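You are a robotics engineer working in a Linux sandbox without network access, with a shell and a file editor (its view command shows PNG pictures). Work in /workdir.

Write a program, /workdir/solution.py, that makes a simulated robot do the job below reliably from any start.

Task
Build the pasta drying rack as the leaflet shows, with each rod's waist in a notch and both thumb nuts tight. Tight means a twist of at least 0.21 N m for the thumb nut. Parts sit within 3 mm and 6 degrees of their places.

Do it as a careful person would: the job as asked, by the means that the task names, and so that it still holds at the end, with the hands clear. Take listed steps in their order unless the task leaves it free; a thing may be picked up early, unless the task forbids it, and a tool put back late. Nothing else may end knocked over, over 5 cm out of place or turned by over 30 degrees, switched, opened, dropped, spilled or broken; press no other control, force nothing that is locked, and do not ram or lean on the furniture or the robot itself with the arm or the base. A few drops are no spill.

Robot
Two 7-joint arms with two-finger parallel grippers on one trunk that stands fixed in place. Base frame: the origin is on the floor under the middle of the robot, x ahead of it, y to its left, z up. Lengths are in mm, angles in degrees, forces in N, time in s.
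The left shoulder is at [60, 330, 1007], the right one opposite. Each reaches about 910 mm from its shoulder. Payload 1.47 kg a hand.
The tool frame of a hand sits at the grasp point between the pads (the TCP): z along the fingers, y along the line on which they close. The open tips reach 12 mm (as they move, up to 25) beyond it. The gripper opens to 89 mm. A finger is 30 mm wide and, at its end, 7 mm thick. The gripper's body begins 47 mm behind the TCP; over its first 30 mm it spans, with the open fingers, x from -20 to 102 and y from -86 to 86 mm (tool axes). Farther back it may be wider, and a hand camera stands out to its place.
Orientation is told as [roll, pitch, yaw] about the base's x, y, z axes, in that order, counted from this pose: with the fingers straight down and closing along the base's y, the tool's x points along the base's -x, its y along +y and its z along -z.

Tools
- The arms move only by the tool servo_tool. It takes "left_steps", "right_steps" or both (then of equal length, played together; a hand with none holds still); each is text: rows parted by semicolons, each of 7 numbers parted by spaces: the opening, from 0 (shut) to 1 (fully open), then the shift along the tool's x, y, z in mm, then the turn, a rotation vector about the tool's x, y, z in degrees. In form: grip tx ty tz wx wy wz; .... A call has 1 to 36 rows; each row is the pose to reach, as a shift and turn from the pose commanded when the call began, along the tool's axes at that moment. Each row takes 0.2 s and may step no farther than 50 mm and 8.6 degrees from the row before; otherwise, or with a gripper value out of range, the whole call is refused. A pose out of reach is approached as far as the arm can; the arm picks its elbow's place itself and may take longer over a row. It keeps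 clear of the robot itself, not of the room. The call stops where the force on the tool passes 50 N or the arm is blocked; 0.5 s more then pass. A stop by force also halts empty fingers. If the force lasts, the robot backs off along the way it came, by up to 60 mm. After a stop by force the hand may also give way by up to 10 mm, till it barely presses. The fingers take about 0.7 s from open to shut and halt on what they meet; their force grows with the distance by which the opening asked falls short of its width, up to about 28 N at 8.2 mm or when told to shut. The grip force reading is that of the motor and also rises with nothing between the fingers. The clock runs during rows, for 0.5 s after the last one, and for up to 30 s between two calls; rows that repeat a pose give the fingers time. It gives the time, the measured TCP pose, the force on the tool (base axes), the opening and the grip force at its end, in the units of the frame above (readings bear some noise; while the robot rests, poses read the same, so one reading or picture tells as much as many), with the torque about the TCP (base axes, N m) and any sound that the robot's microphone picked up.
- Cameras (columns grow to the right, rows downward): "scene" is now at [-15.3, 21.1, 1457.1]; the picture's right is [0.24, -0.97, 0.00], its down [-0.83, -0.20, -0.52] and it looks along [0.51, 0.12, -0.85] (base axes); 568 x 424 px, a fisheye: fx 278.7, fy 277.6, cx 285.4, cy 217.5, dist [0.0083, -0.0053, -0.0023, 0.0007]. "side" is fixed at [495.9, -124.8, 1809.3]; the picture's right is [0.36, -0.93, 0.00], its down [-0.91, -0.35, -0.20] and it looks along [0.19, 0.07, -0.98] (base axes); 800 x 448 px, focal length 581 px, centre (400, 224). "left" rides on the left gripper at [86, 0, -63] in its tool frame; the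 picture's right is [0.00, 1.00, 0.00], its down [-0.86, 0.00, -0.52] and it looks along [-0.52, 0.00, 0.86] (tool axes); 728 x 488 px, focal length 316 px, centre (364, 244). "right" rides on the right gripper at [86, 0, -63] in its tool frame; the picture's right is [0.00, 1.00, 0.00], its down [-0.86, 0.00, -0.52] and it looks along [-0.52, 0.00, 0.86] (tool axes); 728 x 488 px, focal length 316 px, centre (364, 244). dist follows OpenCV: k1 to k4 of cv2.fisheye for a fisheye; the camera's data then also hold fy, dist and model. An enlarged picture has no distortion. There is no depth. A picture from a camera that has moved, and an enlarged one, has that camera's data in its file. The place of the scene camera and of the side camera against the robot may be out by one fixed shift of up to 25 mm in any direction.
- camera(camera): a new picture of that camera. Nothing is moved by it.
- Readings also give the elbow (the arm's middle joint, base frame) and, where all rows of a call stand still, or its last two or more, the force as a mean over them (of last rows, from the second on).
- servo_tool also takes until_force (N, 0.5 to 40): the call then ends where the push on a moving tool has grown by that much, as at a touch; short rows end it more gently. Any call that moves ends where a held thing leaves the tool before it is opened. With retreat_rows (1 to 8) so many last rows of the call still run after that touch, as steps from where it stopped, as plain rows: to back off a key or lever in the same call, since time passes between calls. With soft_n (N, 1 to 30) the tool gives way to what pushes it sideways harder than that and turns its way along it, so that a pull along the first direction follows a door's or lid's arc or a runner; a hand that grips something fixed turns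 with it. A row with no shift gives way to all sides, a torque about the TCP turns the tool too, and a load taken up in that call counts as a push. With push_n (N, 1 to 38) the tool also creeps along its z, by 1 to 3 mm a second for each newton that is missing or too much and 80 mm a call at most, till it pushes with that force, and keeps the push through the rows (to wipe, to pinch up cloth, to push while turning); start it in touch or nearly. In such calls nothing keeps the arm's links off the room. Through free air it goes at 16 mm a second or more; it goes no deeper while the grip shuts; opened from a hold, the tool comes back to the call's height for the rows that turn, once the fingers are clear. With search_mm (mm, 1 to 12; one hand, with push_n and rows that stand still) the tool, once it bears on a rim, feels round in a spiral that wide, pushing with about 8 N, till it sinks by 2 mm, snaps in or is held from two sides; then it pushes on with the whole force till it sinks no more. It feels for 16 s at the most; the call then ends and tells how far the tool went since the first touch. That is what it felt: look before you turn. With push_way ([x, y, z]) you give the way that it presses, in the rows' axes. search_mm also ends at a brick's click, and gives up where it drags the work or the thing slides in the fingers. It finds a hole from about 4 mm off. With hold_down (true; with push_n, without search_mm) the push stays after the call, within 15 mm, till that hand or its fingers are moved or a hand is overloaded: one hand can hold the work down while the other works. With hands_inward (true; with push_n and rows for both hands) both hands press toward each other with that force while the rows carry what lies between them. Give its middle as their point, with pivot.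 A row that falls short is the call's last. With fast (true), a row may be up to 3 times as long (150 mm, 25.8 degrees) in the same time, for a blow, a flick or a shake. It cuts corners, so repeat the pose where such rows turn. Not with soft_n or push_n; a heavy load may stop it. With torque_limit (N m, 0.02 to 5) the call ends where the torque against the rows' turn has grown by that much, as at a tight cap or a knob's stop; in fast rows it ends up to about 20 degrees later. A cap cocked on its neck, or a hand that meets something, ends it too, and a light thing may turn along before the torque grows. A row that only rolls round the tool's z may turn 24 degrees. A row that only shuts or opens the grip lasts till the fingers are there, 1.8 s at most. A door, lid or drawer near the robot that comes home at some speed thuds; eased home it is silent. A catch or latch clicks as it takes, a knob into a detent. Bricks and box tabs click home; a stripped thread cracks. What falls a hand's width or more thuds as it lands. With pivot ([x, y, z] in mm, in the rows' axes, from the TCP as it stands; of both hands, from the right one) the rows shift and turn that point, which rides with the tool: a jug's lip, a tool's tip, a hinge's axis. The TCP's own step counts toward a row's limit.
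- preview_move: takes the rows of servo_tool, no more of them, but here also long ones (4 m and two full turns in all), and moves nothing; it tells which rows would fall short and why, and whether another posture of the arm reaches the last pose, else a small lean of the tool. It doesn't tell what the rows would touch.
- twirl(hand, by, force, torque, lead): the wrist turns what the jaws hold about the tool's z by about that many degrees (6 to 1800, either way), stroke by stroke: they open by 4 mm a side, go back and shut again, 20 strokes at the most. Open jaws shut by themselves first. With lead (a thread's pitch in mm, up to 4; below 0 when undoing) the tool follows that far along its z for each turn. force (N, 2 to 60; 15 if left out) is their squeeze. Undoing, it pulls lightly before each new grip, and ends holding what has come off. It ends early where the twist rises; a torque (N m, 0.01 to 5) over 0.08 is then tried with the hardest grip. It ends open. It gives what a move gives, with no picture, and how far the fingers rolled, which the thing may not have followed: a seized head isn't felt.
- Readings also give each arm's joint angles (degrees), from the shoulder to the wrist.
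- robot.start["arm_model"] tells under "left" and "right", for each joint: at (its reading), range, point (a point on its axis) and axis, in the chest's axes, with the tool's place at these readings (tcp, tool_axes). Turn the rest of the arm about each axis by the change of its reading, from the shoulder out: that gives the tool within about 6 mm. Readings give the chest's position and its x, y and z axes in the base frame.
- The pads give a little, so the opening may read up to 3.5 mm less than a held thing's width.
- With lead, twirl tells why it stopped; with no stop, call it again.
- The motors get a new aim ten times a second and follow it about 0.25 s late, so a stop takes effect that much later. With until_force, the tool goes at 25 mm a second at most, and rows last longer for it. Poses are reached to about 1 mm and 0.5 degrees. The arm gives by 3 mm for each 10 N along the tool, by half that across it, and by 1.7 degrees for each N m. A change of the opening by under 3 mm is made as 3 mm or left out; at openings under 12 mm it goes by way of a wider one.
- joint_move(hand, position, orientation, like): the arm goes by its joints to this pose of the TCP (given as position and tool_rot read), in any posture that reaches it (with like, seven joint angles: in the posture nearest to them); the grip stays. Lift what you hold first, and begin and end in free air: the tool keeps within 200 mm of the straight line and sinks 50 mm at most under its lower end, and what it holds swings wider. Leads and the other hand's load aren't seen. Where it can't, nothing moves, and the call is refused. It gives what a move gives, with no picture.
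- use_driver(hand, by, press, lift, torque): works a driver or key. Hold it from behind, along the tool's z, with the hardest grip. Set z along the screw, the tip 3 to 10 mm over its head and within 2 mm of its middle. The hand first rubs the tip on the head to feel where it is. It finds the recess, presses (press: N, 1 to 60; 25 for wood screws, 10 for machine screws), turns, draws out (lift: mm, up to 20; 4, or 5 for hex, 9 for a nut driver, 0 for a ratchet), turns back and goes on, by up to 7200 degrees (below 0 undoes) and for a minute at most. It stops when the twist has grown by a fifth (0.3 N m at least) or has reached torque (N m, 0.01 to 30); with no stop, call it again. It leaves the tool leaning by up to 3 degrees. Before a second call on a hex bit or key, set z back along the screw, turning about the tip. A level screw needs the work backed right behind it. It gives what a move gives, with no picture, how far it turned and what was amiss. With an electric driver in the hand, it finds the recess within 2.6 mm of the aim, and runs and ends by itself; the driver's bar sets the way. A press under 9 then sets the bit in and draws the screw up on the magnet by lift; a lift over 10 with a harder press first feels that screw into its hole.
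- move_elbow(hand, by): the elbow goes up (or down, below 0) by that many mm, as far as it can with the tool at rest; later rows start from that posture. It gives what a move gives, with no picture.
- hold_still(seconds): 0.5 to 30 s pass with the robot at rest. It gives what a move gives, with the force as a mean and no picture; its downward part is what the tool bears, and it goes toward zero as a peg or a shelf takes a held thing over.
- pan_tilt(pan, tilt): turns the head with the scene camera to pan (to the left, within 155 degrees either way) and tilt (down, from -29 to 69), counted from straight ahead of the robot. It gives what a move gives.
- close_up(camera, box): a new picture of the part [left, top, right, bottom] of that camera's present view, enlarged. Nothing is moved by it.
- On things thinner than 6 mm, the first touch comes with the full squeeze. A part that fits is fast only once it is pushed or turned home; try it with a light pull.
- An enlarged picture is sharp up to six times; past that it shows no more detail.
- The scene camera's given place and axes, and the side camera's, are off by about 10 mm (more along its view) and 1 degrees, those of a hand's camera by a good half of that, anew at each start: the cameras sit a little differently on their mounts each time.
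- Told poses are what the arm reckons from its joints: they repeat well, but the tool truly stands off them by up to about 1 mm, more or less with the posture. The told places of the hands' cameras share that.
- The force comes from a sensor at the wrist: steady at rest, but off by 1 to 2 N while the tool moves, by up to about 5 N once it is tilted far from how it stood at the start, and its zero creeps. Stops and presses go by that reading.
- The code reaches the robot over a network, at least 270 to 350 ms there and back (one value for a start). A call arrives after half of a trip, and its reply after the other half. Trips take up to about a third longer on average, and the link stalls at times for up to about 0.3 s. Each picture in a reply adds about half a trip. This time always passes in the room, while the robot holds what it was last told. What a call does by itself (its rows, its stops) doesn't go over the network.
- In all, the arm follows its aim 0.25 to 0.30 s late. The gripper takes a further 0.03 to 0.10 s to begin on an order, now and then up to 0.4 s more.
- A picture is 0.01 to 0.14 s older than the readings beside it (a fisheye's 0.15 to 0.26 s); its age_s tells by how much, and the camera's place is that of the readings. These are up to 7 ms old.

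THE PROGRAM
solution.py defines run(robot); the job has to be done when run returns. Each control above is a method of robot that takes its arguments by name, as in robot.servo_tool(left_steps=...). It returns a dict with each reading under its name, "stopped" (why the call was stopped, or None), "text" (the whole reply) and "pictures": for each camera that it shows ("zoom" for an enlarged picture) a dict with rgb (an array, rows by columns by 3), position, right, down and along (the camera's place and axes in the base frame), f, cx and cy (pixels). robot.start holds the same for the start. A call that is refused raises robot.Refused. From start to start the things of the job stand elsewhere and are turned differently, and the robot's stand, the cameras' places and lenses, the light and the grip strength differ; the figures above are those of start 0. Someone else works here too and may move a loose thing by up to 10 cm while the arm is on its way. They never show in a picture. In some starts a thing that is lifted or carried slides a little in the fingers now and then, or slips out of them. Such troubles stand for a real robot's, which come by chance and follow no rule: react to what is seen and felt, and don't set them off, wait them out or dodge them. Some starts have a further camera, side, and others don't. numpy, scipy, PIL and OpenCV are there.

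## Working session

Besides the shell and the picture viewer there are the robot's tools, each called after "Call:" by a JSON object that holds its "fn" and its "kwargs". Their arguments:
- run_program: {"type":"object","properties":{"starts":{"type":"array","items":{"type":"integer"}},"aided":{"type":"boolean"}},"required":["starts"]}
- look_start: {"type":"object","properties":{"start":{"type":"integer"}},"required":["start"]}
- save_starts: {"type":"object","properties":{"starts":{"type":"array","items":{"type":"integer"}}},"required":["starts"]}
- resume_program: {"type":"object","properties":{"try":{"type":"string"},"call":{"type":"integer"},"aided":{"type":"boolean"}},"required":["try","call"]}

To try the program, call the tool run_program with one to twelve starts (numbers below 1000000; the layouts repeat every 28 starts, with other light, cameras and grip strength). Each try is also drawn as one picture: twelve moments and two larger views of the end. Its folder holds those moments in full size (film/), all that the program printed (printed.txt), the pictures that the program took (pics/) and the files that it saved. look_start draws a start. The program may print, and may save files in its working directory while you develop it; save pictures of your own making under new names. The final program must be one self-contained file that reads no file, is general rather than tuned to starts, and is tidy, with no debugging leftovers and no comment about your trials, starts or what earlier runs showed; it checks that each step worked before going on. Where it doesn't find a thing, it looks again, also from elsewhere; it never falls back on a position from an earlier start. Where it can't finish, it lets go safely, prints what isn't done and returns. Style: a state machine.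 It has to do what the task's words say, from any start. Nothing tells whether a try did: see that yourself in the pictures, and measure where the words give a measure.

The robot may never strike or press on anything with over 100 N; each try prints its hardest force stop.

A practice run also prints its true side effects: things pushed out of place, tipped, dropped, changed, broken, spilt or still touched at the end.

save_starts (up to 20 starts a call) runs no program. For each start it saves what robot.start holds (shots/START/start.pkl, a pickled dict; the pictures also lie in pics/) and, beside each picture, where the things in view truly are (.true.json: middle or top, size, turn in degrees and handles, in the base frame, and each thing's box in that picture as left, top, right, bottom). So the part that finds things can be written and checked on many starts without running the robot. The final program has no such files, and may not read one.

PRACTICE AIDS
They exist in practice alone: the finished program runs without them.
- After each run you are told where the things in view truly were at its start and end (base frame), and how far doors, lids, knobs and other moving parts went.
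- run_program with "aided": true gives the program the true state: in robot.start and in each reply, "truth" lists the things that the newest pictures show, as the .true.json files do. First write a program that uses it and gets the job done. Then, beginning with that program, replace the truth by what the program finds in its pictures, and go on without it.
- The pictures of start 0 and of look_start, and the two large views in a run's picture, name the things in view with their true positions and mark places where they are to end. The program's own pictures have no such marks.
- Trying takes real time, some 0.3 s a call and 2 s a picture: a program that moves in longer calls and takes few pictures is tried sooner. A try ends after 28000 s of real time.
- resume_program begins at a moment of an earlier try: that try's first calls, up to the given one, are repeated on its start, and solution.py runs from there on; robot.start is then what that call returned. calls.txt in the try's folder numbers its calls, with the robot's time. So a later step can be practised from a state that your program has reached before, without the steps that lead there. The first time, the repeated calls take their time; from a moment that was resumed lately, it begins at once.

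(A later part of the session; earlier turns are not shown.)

```bash
cd /workdir && cat src/c_vision.py
```

```text
# ================================================================ vision

SURE, PLAIN = 0.5, 0.7      # the likeness from which a thing counts as seen, and as seen beyond doubt


def sample(image, pixels, smooth=cv2.INTER_LINEAR):
    pixels = pixels.astype(np.float32)
    return cv2.remap(image, pixels[..., 0], pixels[..., 1], smooth, borderMode=cv2.BORDER_REPLICATE)


def table_colour(pictures):
    """The colour that a camera gives the grey table top, which serves as its white."""
    pixels = np.vstack([picture["rgb"][:300:4, ::4].reshape(-1, 3) for picture in pictures]).astype(float)
    level = pixels.mean(1)
    return np.median(pixels[(level > np.percentile(level, 55)) & (np.ptp(pixels, axis=1) < 0.3 * level)], 0)


class View:
    """A picture, the pose that it was taken from, and the material that each pixel shows."""

    def __init__(self, picture, pose, white, in_the_way=Boxes()):
        self.pose, self.in_the_way = pose, in_the_way
        self.focal, self.centre = picture["f"], np.array([picture["cx"], picture["cy"]]) - 0.5
        self.image = cv2.GaussianBlur(picture["rgb"].astype(np.float32), (0, 0), 0.7)
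        shade = (self.image / white).astype(np.float32)
        red, green, blue = np.moveaxis(np.log(shade + 0.04), 2, 0)
        level, warmth = shade.mean(2), red - blue
        hue = (green - blue) / np.maximum(warmth, 1e-3)
        grey = ramp(np.abs(warmth), 0.14, 0.07)
        bright = self.image[..., :2].min(2)
        glaring = np.interp(np.percentile(bright, 90), (145, 190, 226), (178, 205, 238))
        self.materials = {
            "dark": ramp(warmth, 0.1, 0.22) * ramp(hue, 0.47, 0.37),
            "light": ramp(warmth, 0.15, 0.3) * ramp(hue, 0.35, 0.45) * ramp(hue, 0.72, 0.62),
            "brass": ramp(warmth, 0.12, 0.25) * ramp(hue, 0.44, 0.56),
            "glare": ramp(bright, glaring, glaring + 12),
            "board": ramp(warmth, -0.06, -0.14) * ramp(warmth, -0.7, -0.5),
            "table": grey * ramp(level, 0.3, 0.45),
            "steel": ramp(np.abs(warmth), 0.3, 0.15) * ramp(level, 0.45, 0.7),
            "black": ramp(level, 0.62, 0.48) * ramp(warmth, 0.45, 0.25),
        }
        self.resemblances = {}

    def resembles(self, material):
        """How much each pixel may be of a material. Light wood looks dark in the shade, brass mirrors things,
        and glare may be on anything."""
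        if material not in self.resemblances:
            doubles = {"light": {"dark": 0.5}, "brass": {"dark": 0.5, "black": 0.5}}.get(material, {})
            shares = {"glare": 0.7, **doubles, material: 1.0}
            self.resemblances[material] = np.max([share * self.materials[name] for name, share in shares.items()], 0)
        return self.resemblances[material]

    def local(self, points):
        return (points - place(self.pose)) @ self.pose[:3, :3]

    def project(self, points):
        local = self.local(points)
        return self.centre + self.focal * local[..., :2] / np.maximum(local[..., 2:], 1.0)

    def within(self, points):
        pixels = self.project(points)
        return (self.local(points)[..., 2] > 10) & np.all((pixels > 3) & (pixels < 2 * self.size() - 3), axis=-1)

    def size(self):
        return np.array(self.image.shape[1::-1]) / 2

    def sees(self, points, others):
        seen = self.within(points)
        seen[seen] = ~(self.in_the_way + others.grown(-0.8)).hide(place(self.pose), points[seen])
        return seen

    def covered(self, boxes):
        """The pixels that some boxes cover."""
        mask = np.zeros(self.image.shape[:2], np.float32)
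        for corners in boxes.corners():
            if (self.local(corners)[:, 2] > 5).all():
                cv2.fillConvexPoly(mask, cv2.convexHull(self.project(corners).round().astype(np.int32)), 1.0)
        return mask


class EdgeEvidence:
    """For each sample of a thing's edges that a view can see: the picture's edges near it, and how well they suit."""

    def __init__(self, view, shape, pose, others, reach):
        points = carry(pose, shape.edges[:, :3])
        tangent, face_a, face_b = (shape.edges[:, i:i + 3] @ pose[:3, :3].T for i in (3, 6, 9))
        eye = place(view.pose) - points
        front_a, front_b = dot(eye, face_a) > 0, dot(eye, face_b) > 0
        outline = front_a != front_b
        shown = outline | (front_a & (shape.edges[:, 12] == 0))
        shown[shown] = view.sees(points[shown], others)
        self.count = int(shown.sum())
        if not self.count:
            return
        self.points, tangent, face_a, face_b, outline, front_a = (
            column[shown] for column in (points, tangent, face_a, face_b, outline, front_a))
        self.crosswise = (np.abs(shape.edges[shown, 3]) < 0.5) & (shape is not NUT)

        # The normal in the picture points off the thing at an outline, and off the upper face at an inner edge.
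        a_first = (face_a[:, 2] >= face_b[:, 2])[:, None]
        inner = across(np.where(a_first, face_b, face_a), np.where(a_first, face_a, face_b))
        outward = np.where(outline[:, None], face_a + face_b, inner)
        self.pixels = view.project(self.points)
        normal = unit(view.project(self.points + 0.1 * tangent) - self.pixels) @ ((0, 1), (-1, 0))
        normal *= np.sign(dot(view.project(self.points + 0.1 * outward) - self.pixels, normal))[:, None]

        # A round surface moves with its axis, so its apparent thickness tells nothing of its distance.
        self.points -= shape.edges[shown, 12:] * unit(face_a + face_b)
        local = view.local(self.points)
        slope = np.c_[normal, -dot(normal, local[:, :2]) / local[:, 2]] * view.focal / local[:, 2:]
        self.slopes = slope @ view.pose[:3, :3].T

        self.reach = float(np.clip(reach * view.focal / np.median(local[:, 2]), 2.5, 40))
        steps = np.arange(-self.reach - 3, self.reach + 3.1, 0.5)
        profile = self.pixels[:, None] + steps[:, None] * normal[:, None]
        colour = sample(view.image, profile, cv2.INTER_CUBIC)
        material = sample(view.resembles(shape.material), profile)
        change = length(colour[:, 2:] - colour[:, :-2])
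        before, here, after = change[:, 3:-5], change[:, 4:-4], change[:, 5:-3]
        self.offsets = steps[5:-5] + 0.25 * (after - before) / np.maximum(2 * here - before - after, 1e-3)
        brighter = colour[:, 1:-9].sum(2) > colour[:, 9:-1].sum(2)
        sense = np.where(outline[:, None], 1 - 0.6 * material[:, 9:-1], np.where(brighter, 1.0, 0.4))
        peak = (here > before) & (here >= after)
        self.strengths = peak * here ** 2 / (here ** 2 + 10.0 ** 2) * (0.05 + 0.95 * material[:, 1:-9]) * sense

    def slopes_in(self, basis):
        """How many pixels each sample moves for each mm and degree along and about the axes of basis."""
        turning = np.radians(np.cross(self.points - place(basis), self.slopes))
        return np.hstack([self.slopes @ basis[:3, :3], turning @ basis[:3, :3]])

    def pull(self, moved, spread):
        """Where the edges near each sample draw it once it has moved so far, and how surely."""
        weights = self.strengths * np.exp(-0.5 * ((self.offsets - moved[:, None]) / spread) ** 2)
        total = weights.sum(1)
        return dot(weights, self.offsets) / (total + 1e-9), total / (total + 0.15)

    def support(self):
        return self.pull(np.zeros(self.count), 0.9)[1]


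def settle(evidence, slopes, freedom, so_far):
    """The step of the unknowns that best lays the samples on edges, trusting nearer edges more and more."""
    stiffness = np.diag(1 / np.array(freedom, float) ** 2)
    share = min(1.0, 10 * len(freedom) / max(sum(e.count for e in evidence), 1))
    step = np.zeros(len(freedom))
    for narrowed in np.linspace(0, 1, 8):
        matrix, vector = stiffness.copy(), -stiffness @ so_far
        for e, slope in zip(evidence, slopes):
            spread = (e.reach / 2) ** (1 - narrowed) * 0.6 ** narrowed
            aim, sureness = e.pull(slope @ step, spread)
            weighted = slope.T * sureness * share / min(spread, 2.0) ** 2
            matrix += weighted @ slope
            vector += weighted @ aim
        step = np.linalg.solve(matrix, vector)
    return step


def nudge(basis, amounts):
    """The move of so much shift and turn along and about the axes of basis."""
    return basis @ shift(amounts[:3]) @ spin(amounts[3:]) @ inverse(basis)


def fit(views, things, freedom, others=Boxes(), reach=8.0, basis=None):
    """The move that lays the things' edges, all together, on those in the views.

    freedom tells how far the move may go along and about the axes of basis, reach how far off an edge may be.
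    """
    basis = shift(np.mean([place(thing.pose) for thing in things], 0)) if basis is None else basis
    total = np.zeros(6)
    for radius in (reach, reach / 3, 0, 0):
        move = nudge(basis, total)
        evidence = [EdgeEvidence(view, thing.shape, move @ thing.pose,
                                 others + boxes_of(t for t in things if t is not thing).at(move), radius)
                    for view in views for thing in things]
        evidence = [e for e in evidence if e.count]
        total += settle(evidence, [e.slopes_in(basis) for e in evidence], freedom, total)
    return nudge(basis, total)


def likeness(views, thing, others=Boxes()):
    """How well the views show the thing at its pose, from 0 to 1, by its edges and its material."""
    support, cover = [], []
    core = carry(thing.pose, thing.shape.core)
    for view in views:
        evidence = EdgeEvidence(view, thing.shape, thing.pose, others, 0)
        if evidence.count:
            support += list(evidence.support())
        seen = core[view.sees(core, others)]
        if len(seen):
            cover += list(sample(view.resembles(thing.shape.material), view.project(seen)[None])[0])
    if len(support) < 12:
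        return 0.0
    return float(np.mean(support) / 0.85 * (ramp(np.mean(cover), 0.1, 0.6) if cover else 1))


def agreement(view, thing, others):
    """Ranks poses of one thing. Its cross edges add up, so that a pose gains nothing by hiding them."""
    evidence = EdgeEvidence(view, thing.shape, thing.pose, others, 0)
    if evidence.count < 12 or evidence.crosswise.all():
        return 0.0
    return evidence.support()[~evidence.crosswise].mean() + evidence.support()[evidence.crosswise].sum() / 80


def camera_mount(pictures, white):
    """Where a camera truly sits on its hand, from the outline of the open fingers: what is dark in every picture."""
    view = View(dict(pictures[0], rgb=np.max([picture["rgb"] for picture in pictures], 0)), CAMERA_MOUNT, white)
    black = cv2.GaussianBlur(view.materials["black"], (0, 0), 3)
    points, out = OPEN_FINGERS.edges[::2, :3], unit(OPEN_FINGERS.edges[::2, 6:9] + OPEN_FINGERS.edges[::2, 9:12])
    offsets = np.array(list(product(np.arange(-22.5, 23, 1.5), repeat=3)))[:, None]
    inside, outside = (sample(black, view.project(points + way * out + offsets)).mean(1) for way in (-1.5, 1.5))
    fingers = Thing(OPEN_FINGERS, shift(offsets[np.argmax(inside - outside), 0]))
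    for reach in (3.0, 1.0):
        plates = FINGER_PLATES.at(fingers.pose)     # they may hide the ribs on the fingers' backs
        fingers.pose = fit([view], [fingers], (10, 10, 10, 1, 1, 1), plates, reach, CAMERA_MOUNT) @ fingers.pose
    evidence = EdgeEvidence(view, OPEN_FINGERS, fingers.pose, Boxes(), 0)
    if evidence.support().mean() < 0.5:
        raise Setback("a camera does not show its fingers clearly")
    return inverse(fingers.pose) @ CAMERA_MOUNT


class Chart:
    """The table as seen from straight above, put together from several views."""

    CELL = 2.0
    POINTS = np.stack(np.meshgrid(np.arange(420, 1000, CELL), np.arange(-1000, 650, CELL), [0.0], indexing="ij"),
                      -1)[:, :, 0]

    def __init__(self, views):
        self.views = views

    def layer(self, materials, height, known=Boxes()):
        """How much each cell at that height looks like one of the materials, and whether any view shows the cell."""
        points = self.POINTS + height * Z
        total, weight = np.zeros(points.shape[:2], np.float32), np.zeros(points.shape[:2], np.float32)
        for view in self.views:
            pixels = view.project(points)
            hidden = view.covered(view.in_the_way + known)
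            hidden[-60:] = 1
            shown = view.within(points) * (1 - sample(hidden, pixels)) * unit(place(view.pose) - points)[..., 2] ** 4
            total += shown * sample(np.max([view.materials[name] for name in materials], 0), pixels)
            weight += shown
        return total / np.maximum(weight, 1e-6), weight > 1e-3

    def candidates(self, shape, height, known, region, count):
        """The level poses, best first, at which the shape's material fills its outline and ends there."""
        value, shown = self.layer([shape.material, "glare"], height, known)
        if shape is NUT:    # the table's wooden edge has the same colour, but runs on
            value -= np.max([cv2.morphologyEx(value, cv2.MORPH_OPEN, np.ones(run)) for run in ((1, 35), (35, 1))], 0)
        value = np.where(shown, value, 0.3).astype(np.float32)
        span = int((np.hypot(*shape.half[:2]) + 12) / self.CELL)
        grid = np.stack(np.meshgrid(*[np.arange(-span, span + 1) * self.CELL] * 2, indexing="ij"), -1)
        best, best_yaw = np.full(value.shape, -1, np.float32), np.zeros(value.shape)
        for yaw in [0] if shape is NUT else np.arange(-90, 90, 3.0 if shape.half[1] < 50 else 5.0):
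            along, aside = np.moveaxis(np.abs(grid @ turn(Z, yaw)[:2, :2]) - shape.half[:2], 2, 0)
            beyond = length(grid) - 13 if shape is NUT else np.maximum(along, aside)
            inside, around = ramp(beyond, 1, -1), ramp(beyond, 2, 4) * ramp(beyond, 11, 9)
            score = cv2.filter2D(value, -1, (inside / inside.sum() - 0.8 * around / around.sum()).astype(np.float32))
            best_yaw[score > best] = yaw
            best = np.maximum(best, score)
        peaks = np.argwhere((best == cv2.dilate(best, np.ones((9, 9)))) & (best > 0.3) & region)
        poses = []
        for i, j in sorted(peaks, key=lambda cell: -best[tuple(cell)]):
            pose = shift(self.POINTS[i, j] + height * Z) @ turn(Z, best_yaw[i, j])
            if not any((np.abs(place(inverse(other) @ pose)[:2]) < shape.half[:2] + 2).all() for other in poses):
                poses.append(pose)
        return poses[:count]


def levelled(pose, limit):
    """The pose with its axes set truly level and upright, if they are that near to it; else None."""
    nearest = np.argmax(np.abs(pose[2, :3]))
    up = axis(pose, nearest) * np.sign(pose[2, nearest])
    tilt = angle_between(up, Z)
    if tilt > limit:
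        return None
    return nudge(shift(place(pose)), np.r_[0, 0, 0, unit(np.cross(up, Z)) * tilt]) @ pose


def tidied(shape, pose):
    """The same pose of a round thing, turned about its own axis so that its y axis is level."""
    if shape is ROD:
        return frame(axis(pose, 0), Z if abs(pose[2, 0]) < 0.99 else X, place(pose))
    if shape is NUT:
        up = axis(pose, 2)
        return frame(across(Z if abs(up[2]) < 0.999 else X, up), up, place(pose))
    return pose


def locate(views, thing, others, reach=10.0):
    """Fits a thing at rest to the views, level if it nearly is, and tells how well it shows."""
    tilt = 15 if thing.shape is NUT else 4
    pose = fit(views, [thing], (reach, reach, reach, tilt, tilt, tilt), others, reach) @ thing.pose
    thing.pose = tidied(thing.shape, pose)
    level = levelled(thing.pose, 8.0 if thing.shape is NUT else 1.5)
    if level is not None:
        thing.pose = level
        thing.pose = tidied(thing.shape, fit(views, [thing], (2, 2, 2, .001, .001, 2), others, 1.5) @ level)
    return likeness(views, thing, others)


def locate_near(views, shape, rough, others):
    """The things that may be meant by a rough pose, each with how well it shows. A long part that lies right beside
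    another one looks broader than it is, so it is also sought to either side and farther along."""
    thing = Thing(shape, rough)
    trials = [((locate_nut if shape is NUT else locate)(views, thing, others), thing)]
    if SURE / 2 < trials[0][0] < PLAIN and shape in (POST, BEAM, RAIL, ROD):
        for aside in (-6, 0, 6):
            trial = Thing(shape, shift(aside * unit(np.cross(Z, axis(rough, 0)))) @ rough)
            locate(views, trial, others, 4.0)
            slid = [Thing(shape, pose) for pose in trial.pose @ shift(np.outer(np.arange(-18, 19, 2), X))]
            trial = max(slid, key=lambda slid: likeness(views, slid, others))
            trials.append((locate(views, trial, others, 2.0), trial))
    return trials


def relocate(views, thing, others):
    """Fits a thing whose height and slant are known, and tells how well the last view shows it near where it was."""
    move = fit(views, [thing], (6, 6, .5, .2, .2, 3), others, 6)
    before, thing.pose = thing.pose, tidied(thing.shape, move @ thing.pose)
    return likeness(views[-1:], thing, others) * (length(place(thing.pose) - place(before)) < 12)


def refit(views, thing, others):
    """Fits a thing that should be just where it is thought to be, and tells how well it shows."""
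    thing.pose = tidied(thing.shape, fit(views, [thing], (3, 3, 3, 2, 2, 2), others, 4) @ thing.pose)
    return likeness(views, thing, others)


def stud_contrast(views, pose):
    """How much the line on which a post at this pose has its stud stands out from both its sides."""
    points = carry(pose, np.array([[(x, y, 0) for y in (-6, -1.5, 0, 1.5, 6)] for x in range(110, 140, 3)]))
    contrasts = [0.0]
    for view in views:
        if view.sees(points.reshape(-1, 3), Boxes()).all():
            colours = sample(view.image, view.project(points))
            from_sides = np.minimum(length(colours - colours[:, :1]), length(colours - colours[:, -1:]))
            contrasts.append(np.median(from_sides.max(1)))
    return sum(contrasts) / len(contrasts)


def brass_cover(view, spots, turns):
    """How well a nut's silhouette would be filled with brass and end there, for each turn and each spot."""
    middle, circle = spots.mean(0), spokes(Z, 16)
    pieces = [np.vstack([radius * circle + z * Z for z in ends]) for radius, ends in ((14, (-5, 5)), (8, (-10, 0)))]
    centre, scale = view.project(middle), 1.5 * view.local(middle)[2] / view.focal      # in cells of 2/3 mm
    brass = cv2.morphologyEx(np.maximum(view.materials["brass"], view.materials["glare"]), cv2.MORPH_CLOSE, None)
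    brass = sample(brass, centre + np.stack(np.meshgrid(*[np.arange(-70, 71)] * 2), -1) / scale) - 0.5
    covers = []
    for turned in turns:
        mask = np.zeros((71, 71), np.float32)
        for piece in pieces:
            outline = (view.project(middle + piece @ turned[:3, :3].T) - centre) * scale + 35
            cv2.fillConvexPoly(mask, cv2.convexHull((16 * outline).astype(np.int32)), 1.0, shift=4)
        around = cv2.dilate(mask, None, iterations=4) - mask
        cover = cv2.filter2D(brass, -1, mask / mask.sum() - around / around.sum())
        covers.append(sample(cover, (view.project(spots) - centre)[None] * scale + 70)[0])
    return np.array(covers)


def locate_nut(views, nut, others):
    """Fits a nut in the ways of lying that best suit its silhouette, keeps the best and tells how well that shows."""
    views = [view for view in views if view.within(place(nut.pose))] or views
    spots = place(nut.pose) + np.array(list(product(np.arange(-15, 15.1, 1.2), repeat=3)))
    turns = np.concatenate([turn(Y, [0, 180])] + [turn(Z, np.arange(0, 360, 20)) @ turn(Y, tilt)
                                                  for tilt in np.arange(1, 8) * 22.5])
    cover = sum(brass_cover(view, spots, turns) for view in views)
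    trials = [Thing(NUT, shift(spots[np.argmax(cover[way])]) @ turns[way])
              for way in {0, 1, *np.argsort(-cover.max(1))[:10]}]
    scores = [locate(views, trial, others, 3.0) for trial in trials]
    covers = [np.mean([brass_cover(view, place(t.pose)[None], [t.pose]) for view in views]) for t in trials]
    best = np.argmax(np.add(scores, covers))
    nut.pose = trials[best].pose
    return scores[best]
```

```bash
cd /workdir && cat src/d_world.py
```

```text
# ================================================================ what is known of the table and the rack

BERTH, BERTH_SLACK = 602.0, 10.0    # how far ahead the base may stand for an upright hand to reach the studs
STUD_PLAY = 1.3     # how far the end of a stud may be from where the wood round it puts it
ORDER = (POST, BEAM, ROD, RAIL, NUT)
FURNITURE = Boxes.spanning(((470, 1300), (-1100, 800), (0, TABLE_TOP)),        # the table
                           ((935, 1300), (-1100, 800), (TABLE_TOP, 1000)),     # the leaflet at its back
                           ((-200, 150), (-450, 450), (0, 950)),               # the robot's trunk
                           ((-120, 80), (-110, 110), (950, 1560)))             # its head


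class Slot:
    """A place in the rack. Its side, or notch, counts along the base toward the robot's left."""

    def __init__(self, shape, offset=0.0):
        self.shape, self.offset, self.thing = shape, offset, None
        self.turned, self.tight = 0.0, False    # how far a nut has been turned on its stud, and whether it is home

    def __str__(self):
        if self.shape is ROD:
            return f"rod {int(np.argmin(np.abs(NOTCHES - self.offset))) + 1}"
        return {-1: "right ", 0: "", 1: "left "}[np.sign(self.offset)] + self.shape.name

    def done(self):
        return self.thing is not None and (self.tight or self.shape is not NUT)


class World:
    def __init__(self):
        self.base, self.boards, self.loose = None, [], []
        self.slots = ([Slot(POST, STUD_OFFSET), Slot(POST, -STUD_OFFSET), Slot(BEAM)]
                      + [Slot(ROD, offset) for offset in NOTCHES]
                      + [Slot(RAIL), Slot(NUT, -STUD_OFFSET), Slot(NUT, STUD_OFFSET)])
        self.outline = self.room = None

    def built(self, *shapes):
        return [slot.thing for slot in self.slots if slot.thing and (not shapes or slot.shape in shapes)]

    def rack(self):
        return [self.base] + self.built() if self.base else []

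    def things(self):
        return self.rack() + self.boards + self.loose

    def others(self, *but):
        return boxes_of(thing for thing in self.things() if thing not in but)

    def obstacles(self, *but):
        return FURNITURE + self.others(*but)

    def open_slots(self):
        """The slots of the leaflet's step that is due."""
        left = [slot for slot in self.slots if not slot.done()]
        return [slot for slot in left if slot.shape is left[0].shape]

    def missing(self, shape):
        """How many parts of a shape are neither in the rack nor known to lie somewhere."""
        wanted = sum(slot.shape is shape for slot in self.slots)
        return wanted - sum(thing.shape is shape for thing in self.things())

    def stud_tip(self, offset):
        post = next(slot.thing for slot in self.slots if slot.shape is POST and slot.offset == offset)
        return carry(post.pose, STUD_TIP * X)

    def seat(self, slot):
        """Where a slot's part belongs, going by the parts that bear it."""
        if slot.shape is POST:
            return self.base.pose @ frame(Z, X, (slot.offset, 0, BASE.half[2] - MORTISE_DEPTH + POST.half[0]))
        if slot.shape is ROD:
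            return self.built(BEAM)[0].pose @ frame(Y, Z, (slot.offset, 0, 5))
        left, right = self.stud_tip(STUD_OFFSET), self.stud_tip(-STUD_OFFSET)
        middle = (left + right) / 2 if slot.shape is not NUT else self.stud_tip(slot.offset)
        below_tips = {BEAM: 30.0, RAIL: 14.0, NUT: -2.0}[slot.shape]
        return frame((left - right) * (1, 1, 0), Z, middle - below_tips * Z)

    def sits(self, slot, pose):
        """Whether a part at this pose is in its seat, or a nut anywhere on its stud."""
        seat = self.seat(slot)
        off = place(pose) - place(seat)
        if slot.shape is NUT:
            return length(off[:2]) < 2.8 and -4.5 < off[2] < 3 + NUT_RUN
        slant = abs(wrap(angle_between(axis(pose, 0), axis(seat, 0)), 180))
        return length(off[:2]) < 2.8 and -7 < off[2] < (4.5 if slot.shape is ROD else 3) and slant < 4

    def seated(self, slot, pose):
        """The pose of a part that sits. Unlike its place on the level, a frame part's height leaves no play."""
        if slot.shape in (ROD, NUT):
            return pose
        pose = pose if slot.shape is POST else levelled(pose, 45)
        return shift((place(self.seat(slot)) - place(pose)) * Z) @ pose

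    def put_in(self, slot, thing):
        self.loose.remove(thing)
        slot.thing, thing.pose = thing, self.seated(slot, thing.pose)

    def bearers(self, slot):
        """The parts that show where a slot is."""
        return {POST: [self.base], BEAM: self.built(POST), NUT: self.built(RAIL)}.get(slot.shape, self.built(BEAM))

    def marks(self, slot):
        """The spots to look at for a slot: its mortise, its notch or its studs, each as a few points round it."""
        if slot.shape is POST:
            middles = [carry(self.base.pose, np.array([slot.offset, 0, BASE.half[2]]))]
        elif slot.shape is ROD:
            middles = [place(self.seat(slot)) + 5 * Z]
        else:
            offsets = [slot.offset] if slot.shape is NUT else [-STUD_OFFSET, STUD_OFFSET]
            middles = [self.stud_tip(offset) - (40 if slot.shape is BEAM else 8) * Z for offset in offsets]
        square = np.array(list(product((-12, 0, 12), (-12, 0, 12), [1])))
        return [middle + square @ self.base.pose[:3, :3].T for middle in middles]

    def is_berthed(self):
        return self.base.pose[0, 3] < BERTH + BERTH_SLACK

    def ground(self, points):
        """The height of the table or the board under each point."""
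        boxes = boxes_of(self.boards)
        local = np.einsum("nji,nmj->nmi", boxes.poses[:, :3, :3], points - place(boxes.poses)[:, None])
        under = (np.abs(local[..., :2]) < boxes.halves[:, None, :2]).all(2)
        return np.max(under * (place(boxes.poses) + boxes.halves)[:, 2:], 0, initial=TABLE_TOP)

    def rack_zone(self):
        """The room that the base needs to come to its berth, and the hands need round it."""
        x, y, _ = place(self.base.pose)
        zone = Boxes.spanning(((-145, 145), (-80, 80), (-14, 200))).at(self.base.pose)
        if not self.is_berthed():
            zone += Boxes.spanning(((BERTH - 90, x + 90), (y - 160, y + 160), (TABLE_TOP, TABLE_TOP + 60)))
        return zone

    def move_rack(self, move):
        for thing in self.rack():
            thing.pose = move @ thing.pose

    def place_rack(self, views, bearers, reach):
        """Takes the rack's pose from views of some of its parts. What stands on the base may also sway a little."""
        height = 1.5 if len(views) > 1 else 0.1
        frame_parts, top = [self.base] + self.built(POST, BEAM, RAIL), self.built(BEAM, RAIL)
        freedom = (reach, reach, height, .01, .01, reach / (12 if top else 4))
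        self.move_rack(fit(views, frame_parts, freedom, self.others(*frame_parts), reach))
        if top:
            sway = fit(views, top, (2, 2, 1, .01, .01, .5), self.others(*top), 3)
            for thing in self.built():
                thing.pose = sway @ thing.pose
        for post in self.built(POST):
            if top:     # its stud stands in a hole of the topmost part
                to_holes = carry(top[-1].pose, HOLES) - carry(post.pose, STUD_TIP * X)
                post.pose = shift(min(to_holes, key=length) * (1, 1, 0)) @ post.pose
            else:
                foot = shift(carry(post.pose, -POST.half[0] * X))
                post.pose = fit(views, [post], (.4, .4, .01, .7, .7, 2), self.others(post), 3, foot) @ post.pose
            end = Thing(STUD_END, post.pose @ shift(STUD_TIP * X))
            play = fit(views, [end], (.6, .6, .01, .001, .001, .001), self.others(post), 1.5)
            if length(place(play)) < STUD_PLAY:
                post.pose = play @ post.pose
        if any(likeness(views, thing, self.others(thing)) < SURE * 0.8 for thing in bearers):
            raise Setback(f"the {bearers[0].shape.name} is not where it was seen")

    # ---- reading a survey

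    def read_table(self, chart):
        """The outline of the table top."""
        grey, _ = chart.layer(["table"], TABLE_TOP)
        grey = cv2.morphologyEx((grey > 0.6).astype(np.uint8), cv2.MORPH_OPEN, np.ones((5, 5)))
        count, labels, stats, _ = cv2.connectedComponentsWithStats(grey)
        patches = [label for label in range(1, count) if stats[label, cv2.CC_STAT_AREA] > 4000]
        if not patches:
            raise Setback("the table is not in view")
        self.outline = np.zeros_like(grey)
        cv2.fillConvexPoly(self.outline, cv2.convexHull(cv2.findNonZero(np.isin(labels, patches).astype(np.uint8))), 1)

    def read_room(self, chart):
        """How far each spot of the table is from its edge and from things that are no part of the job."""
        grey, shown = chart.layer(["table"], TABLE_TOP, self.others().grown(8))
        foreign = cv2.morphologyEx(((grey < 0.3) & shown).astype(np.uint8), cv2.MORPH_OPEN, np.ones((11, 11)))
        free = np.pad((self.outline > foreign).astype(np.uint8), 1)
        self.room = cv2.distanceTransform(free, cv2.DIST_L2, 5)[1:-1, 1:-1] * Chart.CELL

    def room_at(self, points):
        cells = (points[..., :2] - Chart.POINTS[0, 0, :2]) / Chart.CELL
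        return sample(self.room, cells.reshape(1, -1, 2)[..., ::-1]).reshape(points.shape[:-1])

    def find(self, chart, shape, count, heights, sure=SURE):
        """Up to so many things of a shape that the chart shows and that are not yet known."""
        region = (cv2.dilate(self.outline, np.ones((15, 15))) if shape is NUT else self.outline) > 0
        known, in_the_way, trials, found = self.others(), self.others(self.base, *self.boards), [], []
        for height in heights if count else ():
            for pose in chart.candidates(shape, height, in_the_way, region, count + 3):
                if shape is POST:
                    pose = max((pose, pose @ turn(Z, 180)), key=lambda p: stud_contrast(chart.views, p))
                for way in turn(X, [0, 90, 180, 270]) if shape is BEAM else [SAME]:
                    trials += locate_near(chart.views, shape, pose @ way, known)
        for score, thing in sorted(trials, key=lambda trial: -trial[0]):
            # Seen from above, a poor fit of one thing at a wrong height would pass for a second one.
            column = Boxes(thing.pose, shape.half + 20 * np.abs(thing.pose[2, :3]))
            apart = thing.boxes().gap(FURNITURE + self.others(*self.boards)) > -5 and column.gap(boxes_of(found)) > -5
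            if score > sure and apart and len(found) < count:
                found.append(thing)
        return found

    def read_base(self, chart):
        """Finds the base, and with it what is built on it. Tells whether it has."""
        views, before = chart.views, self.base
        if self.outline is None:
            self.read_table(chart)
        self.loose = []
        if before:
            self.move_rack(fit(views, self.rack(), (10, 10, .5, .01, .01, 3), reach=10))
            if likeness(views, before, self.others(before)) > SURE:
                return True
        self.base = None
        found = self.find(chart, BASE, 1, [TABLE_TOP + 2 * BASE.half[2] - 4])
        self.base = before
        if found:
            pose = found[0].pose @ turn(Z, 0 if found[0].pose[1, 0] > 0 else 180)
            self.base = before or Thing(BASE, pose)
            self.move_rack(pose @ inverse(self.base.pose))
        return bool(found)

    def read_rack(self, views):
        """Keeps of the rack what close views show in its place, or what bears such a part."""
        for shape in reversed(ORDER):
            for slot in self.slots:
                if slot.shape is shape and slot.thing and not slot.tight:
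                    self.read_seat(slot, views, SURE * 0.7)
            if self.built(shape) or (self.loose and shape is not RAIL):
                return

    def read_seat(self, slot, views, sure):
        """Takes from the views what is in a slot. A part that is there but not seated counts as loose."""
        thing, slot.thing = slot.thing or Thing(slot.shape, self.seat(slot)), None
        if refit(views, thing, self.others()) > sure:
            self.loose.append(thing)
            if slot.shape is NUT or self.sits(slot, thing.pose):
                self.put_in(slot, thing)

    def holds(self, slot, views):
        """Whether the views show a slot's part in its seat. Its pose is taken from them if so."""
        trial = Thing(slot.shape, slot.thing.pose)
        if refit(views, trial, self.others(slot.thing)) < SURE * 0.7 or not self.sits(slot, trial.pose):
            return False
        slot.thing.pose = self.seated(slot, trial.pose)
        return True

    def gather(self, chart, shapes, heights, rack_views):
        """Seeks parts where they are likeliest to lie, then in seats that they may have dropped into, then anywhere."""
        for shape in shapes:
            self.loose += self.find(chart, shape, self.missing(shape), heights[:1], PLAIN)
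        for slot in self.slots:
            if rack_views and slot in self.open_slots() and not slot.thing and self.missing(slot.shape):
                self.read_seat(slot, rack_views, SURE * 1.3)
        for shape in 2 * shapes:
            self.loose += self.find(chart, shape, self.missing(shape), heights)

    def read_parts(self, chart, rack_views):
        """Takes stock of the boards and the loose parts. Tells whether they all show plainly."""
        former, self.boards = self.boards, []
        heights = [TABLE_TOP + above for above in (32, 12)] + [place(t.pose)[2] + 18 for t in self.built(BEAM)]
        self.gather(chart, (BEAM, RAIL, POST, ROD), heights, rack_views)
        self.read_boards(chart, former)
        self.gather(chart, (NUT,), [TABLE_TOP + 18] + heights, rack_views)
        self.read_room(chart)
        plain = all(likeness(chart.views, thing, self.others(thing)) > PLAIN for thing in self.loose)
        return plain and not any(map(self.missing, ORDER))

    def read_boards(self, chart, former):
        boards = self.find(chart, FRAME_BOARD, 2, [TABLE_TOP + 8])
        marks = [t for t in former if t.shape is ROD_BOARD] or [t for t in self.loose if t.shape is ROD]
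        for board in boards:
            board.pose = frame(axis(board.pose, 0) * (1, 1, 0), Z, place(board.pose) * (1, 1, 0) + (TABLE_TOP + 6) * Z)
            if marks and np.median([length(place(mark.pose) - place(board.pose)) for mark in marks]) < 200:
                board.shape = ROD_BOARD
        self.boards = boards + [old for old in former if all(old.shape is not new.shape for new in boards)]
```

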